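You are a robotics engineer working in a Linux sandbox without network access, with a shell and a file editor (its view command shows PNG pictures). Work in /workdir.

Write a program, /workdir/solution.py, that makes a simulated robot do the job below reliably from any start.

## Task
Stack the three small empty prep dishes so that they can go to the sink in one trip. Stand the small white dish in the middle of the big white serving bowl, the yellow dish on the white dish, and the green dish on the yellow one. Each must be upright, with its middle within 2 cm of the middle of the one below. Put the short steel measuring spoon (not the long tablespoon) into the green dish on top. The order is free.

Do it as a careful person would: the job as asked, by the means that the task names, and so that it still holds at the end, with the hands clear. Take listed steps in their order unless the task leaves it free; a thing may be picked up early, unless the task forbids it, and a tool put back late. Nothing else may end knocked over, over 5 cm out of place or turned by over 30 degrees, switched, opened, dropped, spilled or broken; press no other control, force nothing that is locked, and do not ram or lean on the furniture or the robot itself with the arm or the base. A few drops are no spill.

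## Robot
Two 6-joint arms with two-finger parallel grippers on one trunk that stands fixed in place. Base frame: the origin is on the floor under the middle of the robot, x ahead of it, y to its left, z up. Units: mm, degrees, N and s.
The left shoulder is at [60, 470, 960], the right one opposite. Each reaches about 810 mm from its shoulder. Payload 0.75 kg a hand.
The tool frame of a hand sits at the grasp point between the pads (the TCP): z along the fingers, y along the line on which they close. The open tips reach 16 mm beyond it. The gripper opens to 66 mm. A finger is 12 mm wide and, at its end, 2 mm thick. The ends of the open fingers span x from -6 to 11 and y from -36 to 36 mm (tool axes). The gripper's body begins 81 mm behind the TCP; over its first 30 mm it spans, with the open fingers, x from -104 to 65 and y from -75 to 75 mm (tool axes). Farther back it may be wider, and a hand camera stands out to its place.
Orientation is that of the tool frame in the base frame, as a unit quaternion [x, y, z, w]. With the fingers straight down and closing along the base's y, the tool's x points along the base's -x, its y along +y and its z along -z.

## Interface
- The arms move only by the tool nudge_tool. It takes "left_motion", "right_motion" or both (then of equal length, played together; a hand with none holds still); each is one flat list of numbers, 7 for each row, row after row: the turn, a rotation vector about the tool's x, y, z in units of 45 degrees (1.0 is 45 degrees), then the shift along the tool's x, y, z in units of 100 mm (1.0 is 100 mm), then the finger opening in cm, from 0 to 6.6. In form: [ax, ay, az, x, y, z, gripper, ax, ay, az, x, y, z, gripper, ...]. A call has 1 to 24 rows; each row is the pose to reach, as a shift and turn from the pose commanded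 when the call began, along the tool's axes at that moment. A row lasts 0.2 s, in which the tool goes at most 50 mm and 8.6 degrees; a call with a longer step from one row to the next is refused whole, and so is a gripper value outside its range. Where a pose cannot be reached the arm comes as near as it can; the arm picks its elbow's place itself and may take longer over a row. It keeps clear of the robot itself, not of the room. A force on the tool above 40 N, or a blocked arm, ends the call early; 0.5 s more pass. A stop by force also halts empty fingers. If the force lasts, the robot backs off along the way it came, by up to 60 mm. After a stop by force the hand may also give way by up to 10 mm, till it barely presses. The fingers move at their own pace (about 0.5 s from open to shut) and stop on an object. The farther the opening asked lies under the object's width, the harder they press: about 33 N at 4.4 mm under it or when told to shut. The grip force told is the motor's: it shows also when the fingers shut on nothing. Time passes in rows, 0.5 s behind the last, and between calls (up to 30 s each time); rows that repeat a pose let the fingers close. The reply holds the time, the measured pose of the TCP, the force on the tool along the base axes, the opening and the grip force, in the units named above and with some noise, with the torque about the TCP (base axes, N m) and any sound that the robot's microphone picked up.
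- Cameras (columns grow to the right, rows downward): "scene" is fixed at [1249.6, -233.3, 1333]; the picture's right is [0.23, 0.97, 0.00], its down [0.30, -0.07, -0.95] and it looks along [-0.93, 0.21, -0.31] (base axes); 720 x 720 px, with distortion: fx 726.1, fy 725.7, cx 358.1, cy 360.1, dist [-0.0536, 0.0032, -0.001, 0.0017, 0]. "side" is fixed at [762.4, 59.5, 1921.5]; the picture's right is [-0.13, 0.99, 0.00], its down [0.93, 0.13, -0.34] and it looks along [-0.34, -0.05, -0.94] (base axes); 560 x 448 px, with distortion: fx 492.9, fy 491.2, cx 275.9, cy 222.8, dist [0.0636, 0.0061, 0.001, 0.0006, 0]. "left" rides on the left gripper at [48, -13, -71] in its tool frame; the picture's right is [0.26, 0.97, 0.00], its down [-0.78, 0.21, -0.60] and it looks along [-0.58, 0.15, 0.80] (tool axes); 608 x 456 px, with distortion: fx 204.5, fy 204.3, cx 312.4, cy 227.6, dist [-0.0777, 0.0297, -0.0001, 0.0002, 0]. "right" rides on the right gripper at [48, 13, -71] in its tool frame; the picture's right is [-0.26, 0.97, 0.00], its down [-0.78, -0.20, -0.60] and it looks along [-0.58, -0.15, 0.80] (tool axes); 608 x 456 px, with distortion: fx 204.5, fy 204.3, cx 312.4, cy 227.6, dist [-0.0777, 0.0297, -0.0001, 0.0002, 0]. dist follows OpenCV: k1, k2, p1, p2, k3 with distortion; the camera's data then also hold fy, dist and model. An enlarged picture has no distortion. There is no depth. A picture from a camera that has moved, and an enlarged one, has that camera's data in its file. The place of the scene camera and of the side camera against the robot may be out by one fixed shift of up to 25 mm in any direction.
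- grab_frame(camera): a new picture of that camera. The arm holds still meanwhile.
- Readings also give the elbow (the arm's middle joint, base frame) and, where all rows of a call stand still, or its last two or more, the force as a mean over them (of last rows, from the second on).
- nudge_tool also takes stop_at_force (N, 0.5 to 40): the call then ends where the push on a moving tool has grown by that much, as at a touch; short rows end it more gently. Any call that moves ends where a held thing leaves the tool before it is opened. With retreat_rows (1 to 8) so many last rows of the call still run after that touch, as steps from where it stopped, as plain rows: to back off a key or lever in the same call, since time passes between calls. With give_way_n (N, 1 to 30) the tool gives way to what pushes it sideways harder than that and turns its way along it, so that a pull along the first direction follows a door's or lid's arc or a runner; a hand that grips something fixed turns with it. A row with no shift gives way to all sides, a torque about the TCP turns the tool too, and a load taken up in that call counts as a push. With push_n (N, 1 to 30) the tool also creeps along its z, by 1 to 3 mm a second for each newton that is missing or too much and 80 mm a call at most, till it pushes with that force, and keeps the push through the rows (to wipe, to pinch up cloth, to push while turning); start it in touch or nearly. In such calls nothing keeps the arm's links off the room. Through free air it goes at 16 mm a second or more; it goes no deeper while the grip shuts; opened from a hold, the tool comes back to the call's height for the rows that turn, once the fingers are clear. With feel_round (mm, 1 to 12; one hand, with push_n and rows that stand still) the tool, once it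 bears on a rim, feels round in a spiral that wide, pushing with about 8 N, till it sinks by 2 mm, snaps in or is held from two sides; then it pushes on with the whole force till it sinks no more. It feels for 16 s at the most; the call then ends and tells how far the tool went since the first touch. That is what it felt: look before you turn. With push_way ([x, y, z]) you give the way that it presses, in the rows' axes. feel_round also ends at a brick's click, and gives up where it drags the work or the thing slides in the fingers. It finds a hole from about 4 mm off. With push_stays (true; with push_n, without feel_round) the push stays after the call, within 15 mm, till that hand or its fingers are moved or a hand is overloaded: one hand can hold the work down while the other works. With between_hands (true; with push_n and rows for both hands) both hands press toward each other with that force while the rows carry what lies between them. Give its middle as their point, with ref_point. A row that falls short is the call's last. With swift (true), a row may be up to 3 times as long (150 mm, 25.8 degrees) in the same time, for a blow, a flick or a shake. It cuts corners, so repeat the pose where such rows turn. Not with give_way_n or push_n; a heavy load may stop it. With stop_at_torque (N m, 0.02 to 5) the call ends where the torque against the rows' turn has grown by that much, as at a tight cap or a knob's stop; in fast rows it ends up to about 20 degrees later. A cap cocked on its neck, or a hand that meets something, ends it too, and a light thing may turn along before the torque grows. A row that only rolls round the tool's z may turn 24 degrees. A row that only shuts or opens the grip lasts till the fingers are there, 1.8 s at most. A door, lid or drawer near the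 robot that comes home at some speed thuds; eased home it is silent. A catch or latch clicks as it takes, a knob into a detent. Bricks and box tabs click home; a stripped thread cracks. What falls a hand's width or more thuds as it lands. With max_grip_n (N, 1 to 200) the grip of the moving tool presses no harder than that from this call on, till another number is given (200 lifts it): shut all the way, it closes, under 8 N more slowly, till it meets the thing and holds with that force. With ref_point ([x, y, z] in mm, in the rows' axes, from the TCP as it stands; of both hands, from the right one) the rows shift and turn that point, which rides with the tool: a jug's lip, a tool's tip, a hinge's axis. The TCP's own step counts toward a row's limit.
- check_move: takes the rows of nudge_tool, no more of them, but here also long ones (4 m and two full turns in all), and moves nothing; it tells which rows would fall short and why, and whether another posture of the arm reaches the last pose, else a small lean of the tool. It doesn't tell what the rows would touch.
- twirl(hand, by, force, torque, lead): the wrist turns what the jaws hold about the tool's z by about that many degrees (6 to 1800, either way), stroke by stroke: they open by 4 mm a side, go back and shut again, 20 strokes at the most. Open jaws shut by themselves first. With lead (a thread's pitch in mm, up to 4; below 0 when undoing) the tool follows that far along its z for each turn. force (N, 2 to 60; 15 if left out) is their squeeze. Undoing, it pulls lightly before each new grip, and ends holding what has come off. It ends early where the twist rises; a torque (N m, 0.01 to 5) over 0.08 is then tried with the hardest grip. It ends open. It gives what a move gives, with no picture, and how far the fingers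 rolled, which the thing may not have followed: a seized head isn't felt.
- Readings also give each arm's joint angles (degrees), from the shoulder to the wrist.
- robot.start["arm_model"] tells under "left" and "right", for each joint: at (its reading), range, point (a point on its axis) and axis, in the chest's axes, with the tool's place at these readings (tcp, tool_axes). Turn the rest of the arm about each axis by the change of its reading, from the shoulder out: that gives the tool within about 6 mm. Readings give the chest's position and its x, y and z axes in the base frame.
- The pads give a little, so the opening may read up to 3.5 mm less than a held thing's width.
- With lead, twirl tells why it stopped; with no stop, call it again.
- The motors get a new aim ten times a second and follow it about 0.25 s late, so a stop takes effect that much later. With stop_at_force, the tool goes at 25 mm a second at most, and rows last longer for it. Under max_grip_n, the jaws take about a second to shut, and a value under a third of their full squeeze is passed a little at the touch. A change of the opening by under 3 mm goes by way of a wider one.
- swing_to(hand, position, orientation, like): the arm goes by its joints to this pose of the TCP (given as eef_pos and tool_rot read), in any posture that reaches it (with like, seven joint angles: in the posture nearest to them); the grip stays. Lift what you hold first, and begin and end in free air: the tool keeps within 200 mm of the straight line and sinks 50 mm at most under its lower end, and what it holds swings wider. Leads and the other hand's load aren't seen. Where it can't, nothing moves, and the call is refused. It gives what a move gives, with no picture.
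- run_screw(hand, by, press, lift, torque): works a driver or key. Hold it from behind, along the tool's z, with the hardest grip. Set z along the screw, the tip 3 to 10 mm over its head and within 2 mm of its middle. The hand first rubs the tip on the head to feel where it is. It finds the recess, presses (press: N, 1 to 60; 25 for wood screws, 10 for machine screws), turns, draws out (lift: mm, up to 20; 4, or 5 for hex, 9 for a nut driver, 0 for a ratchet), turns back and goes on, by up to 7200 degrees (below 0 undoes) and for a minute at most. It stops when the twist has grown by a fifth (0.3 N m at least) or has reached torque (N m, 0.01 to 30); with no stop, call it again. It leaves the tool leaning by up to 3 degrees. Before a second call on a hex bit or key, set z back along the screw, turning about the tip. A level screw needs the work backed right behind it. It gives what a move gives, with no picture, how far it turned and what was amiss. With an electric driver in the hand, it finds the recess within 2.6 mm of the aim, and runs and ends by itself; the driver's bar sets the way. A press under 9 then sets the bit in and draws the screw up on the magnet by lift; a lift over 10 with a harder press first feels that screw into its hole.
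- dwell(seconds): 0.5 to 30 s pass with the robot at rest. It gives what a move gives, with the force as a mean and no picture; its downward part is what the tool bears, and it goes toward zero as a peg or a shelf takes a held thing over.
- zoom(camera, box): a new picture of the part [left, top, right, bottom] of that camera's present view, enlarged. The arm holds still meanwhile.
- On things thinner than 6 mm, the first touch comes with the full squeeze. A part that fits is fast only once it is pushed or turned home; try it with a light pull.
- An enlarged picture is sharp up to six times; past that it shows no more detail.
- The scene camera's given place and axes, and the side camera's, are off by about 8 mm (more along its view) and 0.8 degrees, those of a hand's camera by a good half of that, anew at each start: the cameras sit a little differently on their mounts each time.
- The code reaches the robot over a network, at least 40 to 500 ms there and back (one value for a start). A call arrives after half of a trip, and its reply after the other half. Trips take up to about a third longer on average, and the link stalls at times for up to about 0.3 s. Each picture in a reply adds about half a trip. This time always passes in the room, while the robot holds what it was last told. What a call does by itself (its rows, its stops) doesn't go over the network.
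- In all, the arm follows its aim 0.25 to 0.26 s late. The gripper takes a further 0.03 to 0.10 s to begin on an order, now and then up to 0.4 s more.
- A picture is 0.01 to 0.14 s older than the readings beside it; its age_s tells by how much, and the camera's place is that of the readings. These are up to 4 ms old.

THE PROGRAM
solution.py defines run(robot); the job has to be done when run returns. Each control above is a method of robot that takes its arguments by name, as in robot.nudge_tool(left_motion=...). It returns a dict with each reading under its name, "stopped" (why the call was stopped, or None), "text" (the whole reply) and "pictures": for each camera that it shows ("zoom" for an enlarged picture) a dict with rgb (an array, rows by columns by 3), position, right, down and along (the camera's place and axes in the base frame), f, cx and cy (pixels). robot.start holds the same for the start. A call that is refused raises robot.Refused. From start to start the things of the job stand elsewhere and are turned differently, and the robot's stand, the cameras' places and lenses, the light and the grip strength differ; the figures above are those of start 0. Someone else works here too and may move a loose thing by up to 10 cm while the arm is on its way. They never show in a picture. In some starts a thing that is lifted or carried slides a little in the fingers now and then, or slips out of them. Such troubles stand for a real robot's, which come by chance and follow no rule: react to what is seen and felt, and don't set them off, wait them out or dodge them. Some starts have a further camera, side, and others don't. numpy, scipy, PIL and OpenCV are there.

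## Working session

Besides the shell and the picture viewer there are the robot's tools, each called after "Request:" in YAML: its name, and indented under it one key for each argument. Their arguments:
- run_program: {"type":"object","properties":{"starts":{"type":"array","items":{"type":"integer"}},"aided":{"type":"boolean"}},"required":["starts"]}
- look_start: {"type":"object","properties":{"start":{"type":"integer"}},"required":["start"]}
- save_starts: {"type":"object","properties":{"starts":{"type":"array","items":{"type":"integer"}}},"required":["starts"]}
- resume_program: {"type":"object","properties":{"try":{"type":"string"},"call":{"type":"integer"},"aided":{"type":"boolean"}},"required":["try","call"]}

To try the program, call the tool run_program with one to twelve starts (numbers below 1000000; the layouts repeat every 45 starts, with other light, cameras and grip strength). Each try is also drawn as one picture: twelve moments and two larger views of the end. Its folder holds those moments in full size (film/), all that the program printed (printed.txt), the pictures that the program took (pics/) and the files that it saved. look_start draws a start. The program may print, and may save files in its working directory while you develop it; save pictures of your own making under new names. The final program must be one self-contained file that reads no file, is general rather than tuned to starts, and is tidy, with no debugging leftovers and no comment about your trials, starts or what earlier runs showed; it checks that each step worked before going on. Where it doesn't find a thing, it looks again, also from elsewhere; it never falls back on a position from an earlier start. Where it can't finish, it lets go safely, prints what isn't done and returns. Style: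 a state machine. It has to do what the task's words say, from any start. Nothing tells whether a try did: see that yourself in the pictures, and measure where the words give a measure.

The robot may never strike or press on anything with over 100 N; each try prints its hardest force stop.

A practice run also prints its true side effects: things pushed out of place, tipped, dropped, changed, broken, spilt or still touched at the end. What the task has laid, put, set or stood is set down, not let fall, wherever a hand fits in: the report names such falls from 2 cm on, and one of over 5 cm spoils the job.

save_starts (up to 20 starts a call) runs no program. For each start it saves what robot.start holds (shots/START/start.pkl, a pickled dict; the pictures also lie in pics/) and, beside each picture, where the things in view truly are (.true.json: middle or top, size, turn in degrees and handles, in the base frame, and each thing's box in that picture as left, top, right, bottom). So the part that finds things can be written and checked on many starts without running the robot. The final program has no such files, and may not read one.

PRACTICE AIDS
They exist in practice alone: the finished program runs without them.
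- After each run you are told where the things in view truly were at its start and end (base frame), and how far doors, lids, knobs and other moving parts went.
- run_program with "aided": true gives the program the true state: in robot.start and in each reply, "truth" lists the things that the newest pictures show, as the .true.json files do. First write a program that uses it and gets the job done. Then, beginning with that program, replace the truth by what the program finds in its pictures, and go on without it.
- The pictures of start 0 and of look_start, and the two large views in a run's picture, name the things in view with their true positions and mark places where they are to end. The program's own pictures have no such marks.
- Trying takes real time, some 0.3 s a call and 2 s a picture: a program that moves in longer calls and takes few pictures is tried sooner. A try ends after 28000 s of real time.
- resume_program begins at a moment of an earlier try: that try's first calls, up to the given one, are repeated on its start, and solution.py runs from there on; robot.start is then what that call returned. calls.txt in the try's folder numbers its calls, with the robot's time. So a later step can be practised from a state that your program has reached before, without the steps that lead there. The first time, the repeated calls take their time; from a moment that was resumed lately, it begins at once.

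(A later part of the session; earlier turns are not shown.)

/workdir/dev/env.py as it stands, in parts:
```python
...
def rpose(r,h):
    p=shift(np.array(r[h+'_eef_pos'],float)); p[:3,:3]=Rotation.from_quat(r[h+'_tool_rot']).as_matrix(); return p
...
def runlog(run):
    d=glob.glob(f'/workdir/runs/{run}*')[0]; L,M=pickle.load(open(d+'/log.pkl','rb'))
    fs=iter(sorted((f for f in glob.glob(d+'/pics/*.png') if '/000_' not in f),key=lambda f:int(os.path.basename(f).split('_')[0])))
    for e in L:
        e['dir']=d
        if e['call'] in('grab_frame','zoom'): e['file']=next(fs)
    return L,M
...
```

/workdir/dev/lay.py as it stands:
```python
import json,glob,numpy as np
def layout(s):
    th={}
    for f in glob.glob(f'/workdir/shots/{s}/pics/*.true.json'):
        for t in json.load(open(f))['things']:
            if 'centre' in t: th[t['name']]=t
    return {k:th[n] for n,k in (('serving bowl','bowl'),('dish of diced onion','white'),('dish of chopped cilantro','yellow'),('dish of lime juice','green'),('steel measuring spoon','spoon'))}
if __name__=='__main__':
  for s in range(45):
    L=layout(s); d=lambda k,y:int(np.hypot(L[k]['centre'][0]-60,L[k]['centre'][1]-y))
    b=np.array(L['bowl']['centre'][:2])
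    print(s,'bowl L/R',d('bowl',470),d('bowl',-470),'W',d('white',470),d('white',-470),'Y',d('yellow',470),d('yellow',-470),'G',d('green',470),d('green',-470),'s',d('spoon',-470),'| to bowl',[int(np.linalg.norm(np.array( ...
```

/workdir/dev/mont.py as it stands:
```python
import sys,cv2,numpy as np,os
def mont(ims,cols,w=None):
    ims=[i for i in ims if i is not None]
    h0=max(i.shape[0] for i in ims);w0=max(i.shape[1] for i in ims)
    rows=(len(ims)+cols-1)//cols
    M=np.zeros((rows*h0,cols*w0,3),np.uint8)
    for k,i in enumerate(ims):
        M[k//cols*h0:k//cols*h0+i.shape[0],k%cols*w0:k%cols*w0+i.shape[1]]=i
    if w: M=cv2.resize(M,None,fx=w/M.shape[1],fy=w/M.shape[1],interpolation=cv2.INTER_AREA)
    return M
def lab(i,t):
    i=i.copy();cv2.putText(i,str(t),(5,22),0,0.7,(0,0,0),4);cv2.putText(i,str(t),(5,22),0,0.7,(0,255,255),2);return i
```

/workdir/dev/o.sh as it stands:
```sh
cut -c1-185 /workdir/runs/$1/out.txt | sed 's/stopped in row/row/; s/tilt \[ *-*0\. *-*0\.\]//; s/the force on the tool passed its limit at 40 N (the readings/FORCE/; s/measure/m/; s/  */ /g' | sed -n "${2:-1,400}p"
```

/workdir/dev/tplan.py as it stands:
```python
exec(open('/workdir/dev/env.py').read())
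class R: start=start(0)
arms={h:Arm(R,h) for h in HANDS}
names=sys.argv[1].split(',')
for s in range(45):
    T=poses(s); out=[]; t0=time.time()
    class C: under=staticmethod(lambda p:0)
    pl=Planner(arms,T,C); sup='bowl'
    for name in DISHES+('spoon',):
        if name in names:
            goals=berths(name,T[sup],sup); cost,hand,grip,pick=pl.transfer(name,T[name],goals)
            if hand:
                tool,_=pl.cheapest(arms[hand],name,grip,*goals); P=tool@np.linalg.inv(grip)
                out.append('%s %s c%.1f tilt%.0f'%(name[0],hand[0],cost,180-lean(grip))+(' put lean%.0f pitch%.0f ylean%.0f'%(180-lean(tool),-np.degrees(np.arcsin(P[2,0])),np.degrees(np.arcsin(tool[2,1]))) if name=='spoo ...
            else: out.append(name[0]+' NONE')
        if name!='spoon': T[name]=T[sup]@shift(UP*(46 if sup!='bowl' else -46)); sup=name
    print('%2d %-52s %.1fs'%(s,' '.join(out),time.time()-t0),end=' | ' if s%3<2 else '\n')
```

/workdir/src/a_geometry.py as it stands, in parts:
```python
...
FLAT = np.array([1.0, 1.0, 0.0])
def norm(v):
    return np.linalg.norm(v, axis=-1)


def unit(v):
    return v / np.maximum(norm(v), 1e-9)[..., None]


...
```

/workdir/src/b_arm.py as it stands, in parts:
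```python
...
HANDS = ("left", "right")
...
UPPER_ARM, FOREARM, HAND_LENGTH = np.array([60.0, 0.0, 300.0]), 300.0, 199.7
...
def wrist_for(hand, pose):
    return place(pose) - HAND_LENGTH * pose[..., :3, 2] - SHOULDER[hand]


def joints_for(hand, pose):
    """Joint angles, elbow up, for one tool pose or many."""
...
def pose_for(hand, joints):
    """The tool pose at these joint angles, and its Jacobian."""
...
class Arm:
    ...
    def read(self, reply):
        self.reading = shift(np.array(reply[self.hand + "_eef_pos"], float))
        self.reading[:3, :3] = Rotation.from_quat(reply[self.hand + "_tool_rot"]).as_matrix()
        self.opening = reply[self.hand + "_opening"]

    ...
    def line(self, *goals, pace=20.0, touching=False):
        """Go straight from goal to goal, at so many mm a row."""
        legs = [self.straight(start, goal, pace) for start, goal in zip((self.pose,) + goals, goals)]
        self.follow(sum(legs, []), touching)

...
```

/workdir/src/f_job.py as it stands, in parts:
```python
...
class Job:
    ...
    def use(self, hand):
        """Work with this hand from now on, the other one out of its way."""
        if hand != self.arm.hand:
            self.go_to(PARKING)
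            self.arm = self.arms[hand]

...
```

```bash
cd /workdir; python dev/lay.py | awk '{printf "%s%s", $0, (NR%2?"   ||  ":"\n")}'; echo; for S in 594 575; do echo STRETCH $S; sed "s/^exec(open('\/workdir\/dev\/env.py').read())/exec(open('\/workdir\/dev\/env.py').read()); STRETCH=$S/" dev/tplan.py > /tmp/tp$S.py; (python /tmp/tp$S.py white,yellow,green > /tmp/tp$S.txt &) ; done; sleep 100; cat /tmp/tp594.txt | sed 's/  */ /g; s/ [0-9.]*s\( |\|$\)/\1/g'; echo; cat /tmp/tp575.txt | sed 's/  */ /g; s/ [0-9.]*s\( |\|$\)/\1/g'
```

```text
0 bowl L/R 630 603 W 338 827 Y 724 885 G 879 583 s 461 | to bowl [338, 289, 249, 329]   ||  1 bowl L/R 623 603 W 335 762 Y 455 796 G 845 492 s 314 | to bowl [297, 240, 242, 314]
2 bowl L/R 562 648 W 467 936 Y 633 941 G 854 691 s 508 | to bowl [303, 297, 293, 318]   ||  3 bowl L/R 549 621 W 365 795 Y 553 893 G 857 649 s 431 | to bowl [224, 272, 309, 300]
4 bowl L/R 543 630 W 357 857 Y 624 942 G 761 527 s 349 | to bowl [270, 319, 227, 299]   ||  5 bowl L/R 618 508 W 331 765 Y 675 778 G 805 650 s 391 | to bowl [324, 282, 245, 219]
6 bowl L/R 701 597 W 383 843 Y 563 789 G 921 529 s 403 | to bowl [385, 236, 237, 242]   ||  7 bowl L/R 725 693 W 542 961 Y 622 868 G 983 697 s 553 | to bowl [359, 220, 266, 325]
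8 bowl L/R 593 566 W 367 804 Y 620 860 G 930 604 s 303 | to bowl [290, 296, 338, 303]   ||  9 bowl L/R 657 656 W 425 878 Y 593 872 G 970 623 s 420 | to bowl [321, 232, 325, 316]
10 bowl L/R 704 634 W 436 837 Y 746 910 G 971 664 s 416 | to bowl [333, 277, 268, 254]   ||  11 bowl L/R 449 706 W 368 1012 Y 609 918 G 718 709 s 481 | to bowl [318, 262, 270, 303]
12 bowl L/R 502 687 W 460 935 Y 663 1019 G 820 690 s 463 | to bowl [251, 352, 318, 354]   ||  13 bowl L/R 522 618 W 322 785 Y 602 843 G 772 702 s 437 | to bowl [225, 245, 269, 238]
14 bowl L/R 529 646 W 394 864 Y 625 883 G 767 530 s 440 | to bowl [242, 255, 251, 264]   ||  15 bowl L/R 480 646 W 252 906 Y 589 848 G 696 696 s 437 | to bowl [309, 238, 230, 213]
16 bowl L/R 486 659 W 339 896 Y 641 926 G 821 610 s 381 | to bowl [261, 306, 335, 362]   ||  17 bowl L/R 562 610 W 289 823 Y 620 881 G 865 559 s 388 | to bowl [304, 277, 304, 330]
18 bowl L/R 638 717 W 466 977 Y 627 942 G 878 672 s 493 | to bowl [336, 231, 254, 362]   ||  19 bowl L/R 606 660 W 408 869 Y 741 956 G 865 598 s 505 | to bowl [279, 307, 270, 413]
20 bowl L/R 651 613 W 365 844 Y 543 826 G 941 519 s 335 | to bowl [347, 237, 311, 299]   ||  21 bowl L/R 525 640 W 329 884 Y 520 881 G 742 563 s 383 | to bowl [288, 241, 220, 359]
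22 bowl L/R 700 717 W 418 807 Y 604 870 G 800 500 s 332 | to bowl [296, 196, 244, 398]   ||  23 bowl L/R 567 740 W 380 978 Y 657 1008 G 713 566 s 492 | to bowl [319, 270, 220, 367]
24 bowl L/R 541 600 W 351 759 Y 541 874 G 801 661 s 384 | to bowl [212, 274, 271, 268]   ||  25 bowl L/R 616 556 W 378 833 Y 637 831 G 886 519 s 308 | to bowl [330, 276, 271, 326]
26 bowl L/R 669 706 W 429 843 Y 585 910 G 944 584 s 566 | to bowl [278, 235, 324, 219]   ||  27 bowl L/R 631 568 W 363 910 Y 523 739 G 897 478 s 345 | to bowl [411, 188, 278, 267]
28 bowl L/R 651 651 W 416 875 Y 602 885 G 933 676 s 426 | to bowl [321, 244, 282, 308]   ||  29 bowl L/R 635 661 W 359 830 Y 620 898 G 913 590 s 408 | to bowl [309, 239, 294, 348]
30 bowl L/R 631 656 W 333 785 Y 613 894 G 890 528 s 357 | to bowl [306, 241, 294, 317]   ||  31 bowl L/R 657 657 W 452 852 Y 735 950 G 816 547 s 409 | to bowl [282, 293, 195, 256]
32 bowl L/R 771 491 W 415 708 Y 621 715 G 1049 433 s 293 | to bowl [379, 264, 299, 319]   ||  33 bowl L/R 660 585 W 383 703 Y 627 831 G 918 442 s 337 | to bowl [279, 249, 295, 262]
34 bowl L/R 551 591 W 317 806 Y 588 871 G 819 469 s 300 | to bowl [275, 285, 277, 318]   ||  35 bowl L/R 505 673 W 334 954 Y 566 951 G 842 632 s 525 | to bowl [320, 282, 338, 242]
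36 bowl L/R 592 566 W 388 844 Y 585 855 G 938 479 s 425 | to bowl [315, 289, 352, 219]   ||  37 bowl L/R 570 591 W 403 840 Y 635 829 G 920 653 s 415 | to bowl [276, 249, 354, 218]
38 bowl L/R 488 626 W 384 874 Y 542 847 G 817 519 s 399 | to bowl [253, 236, 332, 422]   ||  39 bowl L/R 545 627 W 304 821 Y 602 926 G 795 537 s 346 | to bowl [274, 303, 256, 324]
40 bowl L/R 657 679 W 465 853 Y 598 886 G 910 691 s 469 | to bowl [261, 223, 256, 256]   ||  41 bowl L/R 611 560 W 379 865 Y 614 846 G 845 487 s 392 | to bowl [354, 286, 238, 214]
42 bowl L/R 620 552 W 446 805 Y 588 818 G 877 660 s 449 | to bowl [282, 266, 277, 256]   ||  43 bowl L/R 592 609 W 415 895 Y 577 881 G 909 681 s 419 | to bowl [324, 272, 321, 298]
44 bowl L/R 625 625 W 363 768 Y 612 887 G 803 531 s 386 | to bowl [275, 263, 197, 243]   ||  
STRETCH 594
STRETCH 575
 0 w l c1.4 tilt25 y l c5.1 tilt46 g r c0.7 tilt34 | 1 w l c1.0 tilt25 y l c0.7 tilt34 g r c0.7 tilt34 | 2 w l c0.0 tilt13 y l c0.5 tilt31 g r c1.8 tilt46
 3 w l c0.0 tilt10 y l c0.0 tilt16 g r c1.0 tilt37 | 4 w l c0.0 tilt10 y l c0.4 tilt28 g r c1.2 tilt40 | 5 w l c0.9 tilt25 y l c1.4 tilt40 g r c0.8 tilt34
 6 w l c11.6 tilt40 y l c4.5 tilt43 g r c0.6 tilt31 | 7 w NONE y l c9.3 tilt52 g r c4.1 tilt49 | 8 w l c0.2 tilt19 y l c0.4 tilt28 g r c0.3 tilt25
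 9 w l c3.1 tilt28 y l c1.4 tilt40 g r c1.7 tilt46 | 10 w l c11.8 tilt40 y l c11.5 tilt55 g r c1.2 tilt43 | 11 w l c0.0 tilt10 y l c0.3 tilt25 g l c3.4 tilt46
12 w l c0.0 tilt10 y l c1.1 tilt37 g r c3.4 tilt49 | 13 w l c0.0 tilt10 y l c0.2 tilt22 g r c2.2 tilt46 | 14 w l c0.0 tilt10 y l c0.4 tilt28 g r c1.6 tilt43
15 w l c0.0 tilt10 y l c0.1 tilt19 g r c2.0 tilt46 | 16 w l c0.0 tilt10 y l c0.7 tilt34 g r c1.9 tilt46 | 17 w l c0.0 tilt13 y l c0.4 tilt28 g r c0.8 tilt34
18 w l c1.8 tilt28 y l c0.9 tilt37 g r c7.6 tilt55 | 19 w l c0.5 tilt22 y l c9.5 tilt52 g r c2.0 tilt46 | 20 w l c2.6 tilt28 y l c1.2 tilt40 g r c0.8 tilt37
21 w l c0.0 tilt10 y l c0.0 tilt10 g r c1.4 tilt43 | 22 w l c11.4 tilt40 y l c4.3 tilt43 g r c8.0 tilt55 | 23 w l c0.0 tilt16 y l c0.9 tilt37 g l c4.1 tilt49
24 w l c0.0 tilt10 y l c0.0 tilt13 g r c1.0 tilt37 | 25 w l c0.8 tilt22 y l c0.6 tilt34 g r c0.2 tilt22 | 26 w l c4.0 tilt31 y l c1.9 tilt40 g r c5.4 tilt49
27 w l c1.4 tilt25 y l c0.8 tilt34 g r c0.3 tilt25 | 28 w l c2.5 tilt28 y l c1.2 tilt40 g r c1.6 tilt46 | 29 w l c1.6 tilt28 y l c0.9 tilt37 g r c2.0 tilt46
30 w l c1.4 tilt25 y l c0.8 tilt34 g r c2.0 tilt46 | 31 w l c3.1 tilt28 y l c7.3 tilt49 g r c2.0 tilt46 | 32 w r c11.6 tilt40 y r c5.2 tilt43 g r c0.0 tilt10
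33 w l c3.3 tilt31 y l c1.5 tilt40 g r c0.5 tilt28 | 34 w l c0.0 tilt13 y l c0.1 tilt19 g r c0.5 tilt31 | 35 w l c0.0 tilt10 y l c0.0 tilt13 g r c2.5 tilt46
36 w l c0.2 tilt19 y l c0.3 tilt25 g r c0.3 tilt25 | 37 w l c0.0 tilt16 y l c0.6 tilt31 g r c0.8 tilt37 | 38 w l c0.0 tilt10 y l c0.0 tilt10 g r c1.1 tilt37
39 w l c0.0 tilt10 y l c0.2 tilt22 g r c1.1 tilt40 | 40 w l c3.0 tilt28 y l c1.3 tilt40 g r c3.0 tilt49 | 41 w l c0.6 tilt22 y l c0.5 tilt31 g r c0.3 tilt25
42 w l c0.9 tilt25 y l c0.6 tilt31 g r c1.0 tilt37 | 43 w l c0.2 tilt19 y l c0.3 tilt25 g r c1.4 tilt43 | 44 w l c1.1 tilt25 y l c0.7 tilt34 g r c1.1 tilt37

 0 w l c2.5 tilt28 y l c9.7 tilt52 g r c1.0 tilt40 | 1 w l c2.0 tilt28 y l c1.1 tilt37 g r c1.1 tilt37 | 2 w l c0.1 tilt16 y l c0.9 tilt37 g r c3.2 tilt49
 3 w l c0.0 tilt16 y l c0.1 tilt19 g r c1.4 tilt43 | 4 w l c0.0 tilt13 y l c0.7 tilt34 g r c1.8 tilt43 | 5 w l c1.8 tilt28 y l c2.5 tilt40 g r c1.2 tilt40
 6 w NONE y l c7.7 tilt49 g r c0.9 tilt37 | 7 w NONE y NONE g r c6.8 tilt52 | 8 w l c0.7 tilt22 y l c0.7 tilt34 g r c0.5 tilt31
 9 w l c4.9 tilt31 y l c2.5 tilt40 g r c2.8 tilt46 | 10 w NONE y NONE g r c1.8 tilt46 | 11 w l c0.0 tilt10 y l c0.5 tilt31 g l c5.5 tilt49
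12 w l c0.0 tilt10 y l c1.7 tilt40 g r c5.9 tilt52 | 13 w l c0.0 tilt10 y l c0.4 tilt28 g r c3.7 tilt49 | 14 w l c0.0 tilt10 y l c0.7 tilt34 g r c2.4 tilt46
15 w l c0.0 tilt10 y l c0.3 tilt25 g r c3.5 tilt49 | 16 w l c0.0 tilt10 y l c1.0 tilt37 g r c3.0 tilt46 | 17 w l c0.1 tilt16 y l c0.7 tilt34 g r c1.1 tilt40
18 w l c3.1 tilt28 y l c1.4 tilt40 g NONE | 19 w l c1.1 tilt25 y NONE g r c3.2 tilt46 | 20 w l c4.3 tilt31 y l c2.1 tilt40 g r c1.3 tilt40
21 w l c0.0 tilt10 y l c0.0 tilt16 g r c2.1 tilt46 | 22 w NONE y l c7.5 tilt49 g NONE | 23 w l c0.2 tilt19 y l c1.4 tilt40 g l c6.8 tilt52
24 w l c0.0 tilt13 y l c0.1 tilt19 g r c1.4 tilt43 | 25 w l c1.6 tilt28 y l c1.0 tilt37 g r c0.4 tilt28 | 26 w l c6.5 tilt34 y l c3.4 tilt43 g NONE
27 w l c2.5 tilt28 y l c1.3 tilt40 g r c0.5 tilt31 | 28 w l c4.2 tilt31 y l c2.1 tilt40 g r c2.7 tilt49 | 29 w l c2.9 tilt28 y l c1.3 tilt40 g r c3.3 tilt46
30 w l c2.6 tilt28 y l c1.2 tilt40 g r c3.0 tilt46 | 31 w l c4.9 tilt31 y l c15.6 tilt55 g r c3.1 tilt46 | 32 w NONE y r c10.4 tilt49 g r c0.0 tilt13
33 w l c5.4 tilt34 y l c2.7 tilt43 g r c0.7 tilt34 | 34 w l c0.1 tilt16 y l c0.3 tilt25 g r c0.9 tilt37 | 35 w l c0.0 tilt10 y l c0.1 tilt19 g r c4.0 tilt49
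36 w l c0.7 tilt22 y l c0.5 tilt31 g r c0.5 tilt31 | 37 w l c0.2 tilt19 y l c0.9 tilt37 g r c1.2 tilt40 | 38 w l c0.0 tilt10 y l c0.0 tilt13 g r c1.7 tilt43
39 w l c0.0 tilt13 y l c0.4 tilt28 g r c1.7 tilt43 | 40 w l c4.8 tilt31 y l c2.5 tilt40 g r c5.3 tilt49 | 41 w l c1.4 tilt25 y l c0.8 tilt37 g r c0.4 tilt28
42 w l c1.8 tilt28 y l c0.9 tilt37 g r c1.4 tilt43 | 43 w l c0.6 tilt22 y l c0.5 tilt31 g r c2.2 tilt46 | 44 w l c2.1 tilt28 y l c1.1 tilt37 g r c1.6 tilt43
```

```bash
cd /workdir; sh dev/o.sh 011_start22 1,75
```

```text
2 find bowl MISS 
2 find white q0.80 s0.69 err [-15.7 28. -0.9] [ 0.6 -0.3 0.3]
2 find yellow MISS 
2 find green q0.66 s0.53 err [-11. 11.3 1.9] [ 0.7 -0.4 0.5]
6 find bowl MISS 
6 find white q0.91 s0.72 err [-7.9 -9.4 3.1] [-5.4 0.8 2.6]
6 find yellow q0.84 s0.73 err [-11.1 -11.6 -2.8] [-4.1 0.8 3.2]
6 find green q0.77 s0.68 err [-11.5 -13.1 0.1] [-4. 0.7 3.1]
7 t14 SURVEY None left -> INSPECT open 66.0 
9 find bowl MISS 
12 find bowl MISS 
14 find bowl q0.96 s0.66 err [-8.9 5.9 2.8] [-1.6 -1. 0.2]
16 m bowl q0.96 s0.82 err [-3.2 1.7 1. ] [-4.9 -1.2 0.1]
16 t35 INSPECT white right -> LOCATE open 66.0 [418.0, 254.0, 933.0] tilt 0
19 m white q0.93 s0.84 err [-7. -5.9 0.9] [-7. 0.8 3.2]
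19 t44 LOCATE white left -> PLAN open 66.0 [418.0, 254.0, 933.0] tilt 0
19 t44 PLAN white left -> APPROACH open 66.0 [418.0, 254.0, 933.0] tilt 0 tilt 34 tip [ 5.1 42. -15. ] stop None
22 m white q0.89 s0.76 err [-5.1 -1.6 0.6] [-8.4 0.8 3.2]
24 m white q0.83 s0.73 err [-4.3 -1.4 0.1] [-8.5 0.8 3.1]
26 m white q0.80 s0.70 err [-3.7 -0.8 -0.2] [-8.3 0.8 3. ]
26 t56 APPROACH white left -> GRASP open 30.0 [418.0, 254.0, 933.0] tilt 0
29 held True open 5.0 tip [ 6.4 40.4 -15.8] tilt 32 err [-5.6 -1.8 0.1] [-3.5 -3.2] 5
29 t60 GRASP white left -> CARRY open 5.0 [418.0, 256.0, 953.0] tilt 5
32 held True open 5.0 tip [ 6.8 40.4 -15.5] tilt 32 err [-6.5 -5.6 0.1] [ 0.4 -1.5] 2
32 m bowl MISS 
32 find bowl MISS 
32 t68 CARRY white left -> SET_DOWN open 5.0 [511.0, 92.0, 1046.0] tilt 2
34 held True open 5.0 tip [ 6.6 40.4 -15.9] tilt 32 err [-6.2 -5.4 -0.3] [ 0.2 -0.3] 1
34 m bowl MISS 
35 TEXT row 2 (left hand): FORCE [594.4, 58.5, 979.0] [18.3, -16.1, 4.9] []
36 t76 RECOVER white left -> CARRY open 5.0 [588.0, 24.0, 948.0] tilt 1
37 TEXT row 3 (left hand): FORCE [590.9, 61.5, 981.9] [-24.3, 21.8, -7.5] []
38 t79 RECOVER white left -> CARRY open 5.0 [585.0, 27.0, 950.0] tilt 2
40 TEXT row 3 (left hand): FORCE [555.1, 92.4, 1092.2] [-24.4, 22.5, -17.8] []
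41 t84 RECOVER white left -> CARRY open 5.0 [549.0, 58.0, 1062.0] tilt 2
42 TEXT row 3 (left hand): FORCE [553.6, 93.8, 1087.2] [-26.5, 23.5, -17.3] []
43 t87 RECOVER white left -> CARRY open 5.0 [548.0, 59.0, 1055.0] tilt 2
44 TEXT row 4 (left hand): FORCE [549.6, 96.4, 1088.2] [-26.4, 22.8, -16.7] []
45 t90 RECOVER white left -> CARRY open 5.0 [544.0, 62.0, 1057.0] tilt 2
46 TEXT row 4 (left hand): FORCE [547.6, 98.6, 1085.8] [-24.5, 22.1, -17.7] []
47 t93 RECOVER white left -> CARRY open 5.0 [542.0, 64.0, 1054.0] tilt 2
49 held True open 5.0 tip [ 6.6 40.5 -15.9] tilt 32 err [-6.8 -5.3 -0.3] [ 0. -0.3] 1
49 m bowl MISS 
49 find bowl MISS 
49 t95 CARRY white left -> SET_DOWN open 5.0 [513.0, 92.0, 1055.0] tilt 1
51 held True open 5.0 tip [ 6. 40.1 -15.5] tilt 32 err [-6.6 -5.8 0.4] [-0.7 0.2] 1
51 m bowl MISS 
56 TEXT row 3 (left hand): FORCE [592.1, 57.4, 980.0] [-27.1, 25.6, -8.1] []
59 TEXT row 3 (left hand): FORCE [589.5, 59.9, 990.7] [-21.3, 20.6, -4.7] []
62 TEXT row 3 (left hand): FORCE [585.8, 63.0, 998.1] [-16.0, 13.8, -1.8] []
66 t124 RECOVER white left -> INSPECT open 29.8 [594.0, 19.0, 941.0] tilt 0
67 TEXT row 3 (left hand): FORCE [564.0, 78.7, 1078.2] [-25.7, 22.9, -13.6] []
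70 TEXT row 5 (left hand): FORCE [553.2, 88.0, 1101.1] [15.1, -14.8, 12.3] []
73 t136 RECOVER white left -> INSPECT open 29.8 [594.0, 19.0, 941.0] tilt 0
74 TEXT row 3 (left hand): FORCE [537.5, 99.7, 1135.4] [-9.8, 9.8, -8.6] []
77 t142 RECOVER white left -> INSPECT open 29.8 [594.0, 19.0, 941.0] tilt 0
79 m bowl q0.94 s0.80 err [-4.9 -5. 0.4] [-9.7 1.3 2.2]
79 t146 INSPECT white left -> LOCATE open 65.8 [594.0, 19.0, 941.0] tilt 0
81 m white q0.61 s0.56 err [-8. -2.9 2.7] [-9.7 1.3 2.2]
81 t149 LOCATE white left -> PLAN open 65.8 [594.0, 19.0, 941.0] tilt 0
82 t164 PLAN white right -> APPROACH open 66.0 [594.0, 19.0, 941.0] tilt 0 tilt 43 tip [ 7. -42. -15.] stop [365. 50. 956.]
85 TEXT row 2 (right hand): the force on the tool passed its limit at 40 N (the reading [585.3, -35.8, 1034.2] [-17.9, -15.5, -9.8] []
88 TEXT row 3 (right hand): the force on the tool passed its limit at 40 N (the reading [579.9, -40.4, 1044.0] [-9.4, -9.2, -1.5] []
91 t183 RECOVER white right -> INSPECT open 30.0 [594.0, 19.0, 941.0] tilt 0
93 m bowl q0.95 s0.81 err [-3.2 2. 0.3] [-5.8 -1.2 0.1]
93 t187 INSPECT white right -> LOCATE open 66.0 [594.0, 19.0, 941.0] tilt 0
95 m white q0.61 s0.56 err [-6.4 -2.4 3. ] [-5.8 -1.2 0.1]
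95 t190 LOCATE white right -> PLAN open 66.0 [594.0, 19.0, 941.0] tilt 0
96 t196 PLAN white left -> APPROACH open 65.8 [594.0, 19.0, 941.0] tilt 0 tilt 37 tip [ 5.7 42. -15. ] stop None
99 TEXT row 2 (left hand): FORCE [593.8, 65.6, 1057.3] [10.4, -8.3, 6.5] []
102 TEXT row 3 (left hand): FORCE [587.4, 71.0, 1057.0] [-14.5, 10.8, -3.1] []
105 t215 RECOVER white left -> INSPECT open 29.8 [594.0, 19.0, 941.0] tilt 0
106 TEXT row 4 (left hand): FORCE [573.3, 79.6, 1089.1] [-24.5, 18.7, -14.4] []
109 t221 RECOVER white left -> INSPECT open 29.8 [594.0, 19.0, 941.0] tilt 0
111 m bowl q0.93 s0.80 err [-4.3 -4.9 0.2] [-10.4 1.4 2. ]
```

```bash
cd /workdir; cat > /tmp/fr.py <<'E'
exec(open('/workdir/dev/env.py').read())
for run in ['011_start0','011_start6','011_start7','011_start10','011_start22','011_start32','010_start5','010_start14']:
    L,M=runlog(run)
    for h in HANDS:
        rows=[]
        for m in M:
            if m['h']!=h or m['touch']: continue
            r=L[m['n']-1]['r']; P=rpose(r,h); q=joints_for(h,P); J=pose_for(h,q)[1]
            tau=J.T@np.r_[np.array(r[h+'_contact_force'])/1000,r[h+'_moment']]
            gap=np.degrees(joints_for(h,m['cmd'])-q); way=np.sign(m['path'][-1]-m['path'][max(len(m['path'])-3,0)])
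            rows.append(np.r_[tau,gap,way,norm(wrist_for(h,P))])
        if len(rows)<5: continue
        R=np.array(rows); out=''
        for j in (0,1,2,4):
            A=np.c_[R[:,6+j],np.ones(len(R))]; k=np.linalg.lstsq(A,R[:,j],rcond=None)[0]
            out+=' j%d +%.1f/%.1f K%.1f b%.1f res%.2f|'%(j,np.median(R[R[:,12+j]>0,j]),np.median(R[R[:,12+j]<0,j]),k[0],k[1],np.std(A@k-R[:,j]))
        print(run,h[0],len(R),out)
L,M=runlog('011_start22'); print(L[39]['r']['text'])
E
python /tmp/fr.py
```

```text
011_start0 l 38  j0 +-0.5/0.4 K-0.0 b0.0 res0.92| j1 +-1.0/1.2 K-1.0 b0.1 res2.86| j2 +-2.8/3.8 K-2.4 b-0.3 res4.11| j4 +0.9/-0.7 K-0.5 b-0.1 res3.25|
011_start0 r 34  j0 +-0.0/0.3 K-0.1 b0.2 res0.48| j1 +1.8/0.0 K-0.3 b0.3 res2.30| j2 +-4.5/5.6 K-1.5 b0.3 res4.44| j4 +-0.5/-3.0 K0.7 b-0.2 res3.44|
011_start6 l 41  j0 +-0.4/0.5 K0.3 b0.3 res0.91| j1 +-0.6/1.8 K-1.4 b0.9 res2.63| j2 +-3.0/4.3 K-2.2 b-0.1 res4.12| j4 +0.5/-0.4 K-1.1 b0.7 res3.07|
011_start6 r 39  j0 +-0.3/0.4 K-0.0 b0.2 res0.62| j1 +1.5/-0.2 K0.0 b0.7 res2.55| j2 +-4.5/5.9 K-5.6 b0.7 res4.45| j4 +1.2/-1.0 K0.2 b-0.1 res3.89|
011_start7 l 6  j0 +-0.5/0.7 K-0.2 b-0.4 res0.41| j1 +1.7/-0.3 K2.0 b0.1 res0.97| j2 +-3.6/4.1 K-9.3 b-2.4 res2.01| j4 +-2.2/2.1 K-3.8 b0.4 res2.53|
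011_start7 r 11  j0 +-0.2/0.4 K0.1 b0.2 res0.39| j1 +3.0/-0.8 K2.0 b1.3 res1.10| j2 +-5.0/6.0 K-3.1 b-0.5 res4.94| j4 +1.6/-4.3 K2.7 b-0.2 res4.15|
011_start10 l 77  j0 +-0.2/0.1 K0.0 b0.1 res0.99| j1 +1.0/0.5 K-0.7 b0.5 res2.91| j2 +-3.6/5.8 K-0.4 b0.6 res5.08| j4 +-0.9/-0.4 K-2.6 b-0.2 res3.71|
011_start10 r 53  j0 +-0.3/0.3 K-0.1 b0.1 res0.76| j1 +0.8/-0.0 K-0.3 b0.2 res2.34| j2 +-3.8/4.6 K-1.6 b1.1 res4.43| j4 +-0.3/-0.5 K-0.5 b-0.5 res3.58|
011_start22 l 38  j0 +-0.3/0.3 K0.1 b0.0 res0.74| j1 +2.4/0.0 K-1.1 b0.5 res2.74| j2 +-4.3/4.5 K0.5 b0.1 res5.17| j4 +0.8/-0.8 K-2.2 b-0.3 res3.55|
011_start22 r 27  j0 +-0.5/0.4 K0.2 b-0.3 res0.66| j1 +0.3/-0.2 K-0.3 b-0.0 res1.96| j2 +-3.5/2.6 K1.5 b-0.5 res3.79| j4 +-2.8/3.1 K-3.0 b0.7 res2.67|
011_start32 l 8  j0 +-0.1/0.6 K1.2 b-0.2 res0.27| j1 +1.3/-0.5 K-0.4 b0.8 res1.42| j2 +-3.9/4.1 K-3.6 b1.6 res3.77| j4 +-1.3/2.7 K-5.1 b-0.2 res1.30|
011_start32 r 68  j0 +-0.3/0.2 K-0.6 b0.2 res0.59| j1 +0.5/1.3 K-0.8 b0.3 res2.02| j2 +-2.2/4.2 K-1.3 b1.1 res3.71| j4 +-0.0/-0.0 K-0.9 b-0.0 res2.89|
010_start5 r 21  j0 +-0.4/0.3 K0.1 b-0.1 res0.40| j1 +-1.6/2.5 K-1.8 b-0.2 res1.10| j2 +-2.2/2.0 K-5.2 b-0.2 res2.15| j4 +-0.4/-0.0 K-0.3 b-0.3 res1.33|
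010_start14 r 20  j0 +-0.3/0.2 K0.2 b0.0 res0.26| j1 +-1.4/1.8 K-1.6 b0.2 res1.38| j2 +-2.3/2.1 K-3.2 b-0.8 res2.89| j4 +-0.5/-0.1 K-1.1 b-0.1 res1.92|
time_s: 83.0
left_eef_pos: [555.1, 92.4, 1092.2]
left_tool_rot: [0.114, 0.948, -0.076, 0.286]
left_contact_force: [-24.4, 22.5, -17.8]
left_moment: [-0.22, -0.2, -0.06]
left_opening: 5.0
left_finger_force: 32.7
left_joint angles: [40.7, 37.7, 0.0, 33.6, -10.9, 76.0, 26.5]
left_elbow: [235.0, 320.0, 1161.0]
right_eef_pos: [267.6, -444.7, 1247.4]
right_tool_rot: [0.002, 0.996, 0.02, 0.092]
right_contact_force: [-0.4, 1.1, 0.6]
right_moment: [-0.03, -0.02, -0.09]
right_opening: 66.0
right_finger_force: 0.0
right_joint angles: [5.9, -23.4, 0.0, 75.3, 1.3, 117.4, 6.7]
right_elbow: [-4.2, -477.0, 1258.9]
left joints allow a turn about the tool's z of: [200.0, -140.0]
chest position: [-0.1, -0.0, 960.0]
chest axes: [[1.0, 0.0, 0.0], [0.0, 1.0, 0.0], [0.0, 0.0, 1.0]]
stops so far: 3, the hardest at 40 N
stopped in row 3 (left hand): the force on the tool passed its limit at 40 N (the readings are from after the stop); the commanded pose is now the measured one
```

```bash
cd /workdir; cat > /tmp/fr.py <<'E'
exec(open('/workdir/dev/env.py').read())
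import matplotlib
matplotlib.use('Agg'); import matplotlib.pyplot as plt
runs=['011_start0','011_start6','011_start10','011_start22','011_start32']
fig,ax=plt.subplots(4,len(runs),figsize=(15,10))
for c,run in enumerate(runs):
    L,M=runlog(run)
    for h in HANDS:
        rows=[]
        for m in M:
            if m['h']!=h or m['touch']: continue
            r=L[m['n']-1]['r']; P=rpose(r,h); q=joints_for(h,P); J=pose_for(h,q)[1]
            Jw=J[:3]+np.cross(J[3:].T,-HAND_LENGTH*P[:3,2]).T
            F=np.array(r[h+'_contact_force'])/1000
            tau=Jw.T@F
            gap=np.degrees(joints_for(h,m['cmd'])-q); way=np.sign(m['path'][-1]-m['path'][max(len(m['path'])-3,0)])
            w=wrist_for(h,P)
            rows.append(np.r_[tau,gap,way,norm(w),norm(w*FLAT),norm(F)*1000,F@unit(w)*1000])
        if len(rows)<5: continue
        R=np.array(rows); mk='o' if h=='left' else 'x'
        ax[0,c].scatter(R[:,19],R[:,1],c=R[:,13],marker=mk,cmap='bwr',s=14); ax[1,c].scatter(R[:,19],R[:,2],c=R[:,14],marker=mk,cmap='bwr',s=14)
        ax[2,c].scatter(R[:,18],R[:,20],c=R[:,13]*R[:,14],marker=mk,cmap='bwr',s=14)
        ax[3,c].scatter(R[:,8],R[:,2],c=R[:,14],marker=mk,cmap='bwr',s=14); ax[3,c].set_xlim(-3,3)
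    ax[0,c].set_title(run)
for a in ax.ravel(): a.set_facecolor('0.8')
plt.tight_layout(); plt.savefig('/tmp/a.png',dpi=80)
E
python /tmp/fr.py
```

```text
Traceback (most recent call last):
  File "/tmp/fr.py", line 2, in <module>
    import matplotlib
ModuleNotFoundError: No module named 'matplotlib'
```

```bash
cd /workdir; cat >> dev/mont.py <<'E'
def scat(x,y,c=None,t='',W=300,H=220,xl=None,yl=None):
    x=np.asarray(x,float);y=np.asarray(y,float); im=np.full((H,W,3),255,np.uint8)
    xl=xl or (x.min(),x.max()); yl=yl or (y.min(),y.max())
    f=lambda a,b:(int(30+(a-xl[0])/(xl[1]-xl[0]+1e-9)*(W-40)),int(H-18-(b-yl[0])/(yl[1]-yl[0]+1e-9)*(H-36)))
    if yl[0]<0<yl[1]: cv2.line(im,f(xl[0],0),f(xl[1],0),(200,200,200))
    for i,(a,b) in enumerate(zip(x,y)): cv2.circle(im,f(a,b),2,(0,0,0) if c is None or c[i]==0 else (0,0,255) if c[i]>0 else (255,0,0),-1)
    for s,p in(('%.3g'%xl[0],(25,H-3)),('%.3g'%xl[1],(W-40,H-3)),('%.3g'%yl[0],(0,H-18)),('%.3g'%yl[1],(0,22)),(t,(50,11))): cv2.putText(im,s,p,0,.38,(0,0,0))
    cv2.rectangle(im,(0,0),(W-1,H-1),(150,150,150)); return im
E
python - <<'E'
s=open('/tmp/fr.py').read()
s=s.replace("import matplotlib\nmatplotlib.use('Agg'); import matplotlib.pyplot as plt\n","from mont import scat\nims=[]\n").replace("fig,ax=plt.subplots(4,len(runs),figsize=(15,10))\n","").replace("for h in HANDS:","for h in ['right' if '32' in run else 'left']:")
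s=s[:s.index("        ax[0,c].scatter")]+"""        ims+=[scat(R[:,19],R[:,1],R[:,13],run+' tau1 vs overhang',yl=(-6,6)),scat(R[:,19],R[:,2],R[:,14],'tau2',yl=(-6,6)),scat(R[:,18],R[:,20],R[:,13]*R[:,14],'F vs dist',xl=(300,606),yl=(0,45)),scat(R[:,8],R[:,2],R[:,14],'tau2 vs gap2',xl=(-3,3),yl=(-6,6))]
cv2.imwrite('/tmp/a.png',mont(ims,4))
"""
open('/tmp/fr.py','w').write(s)
E
python /tmp/fr.py
```

```text
(no output)
```

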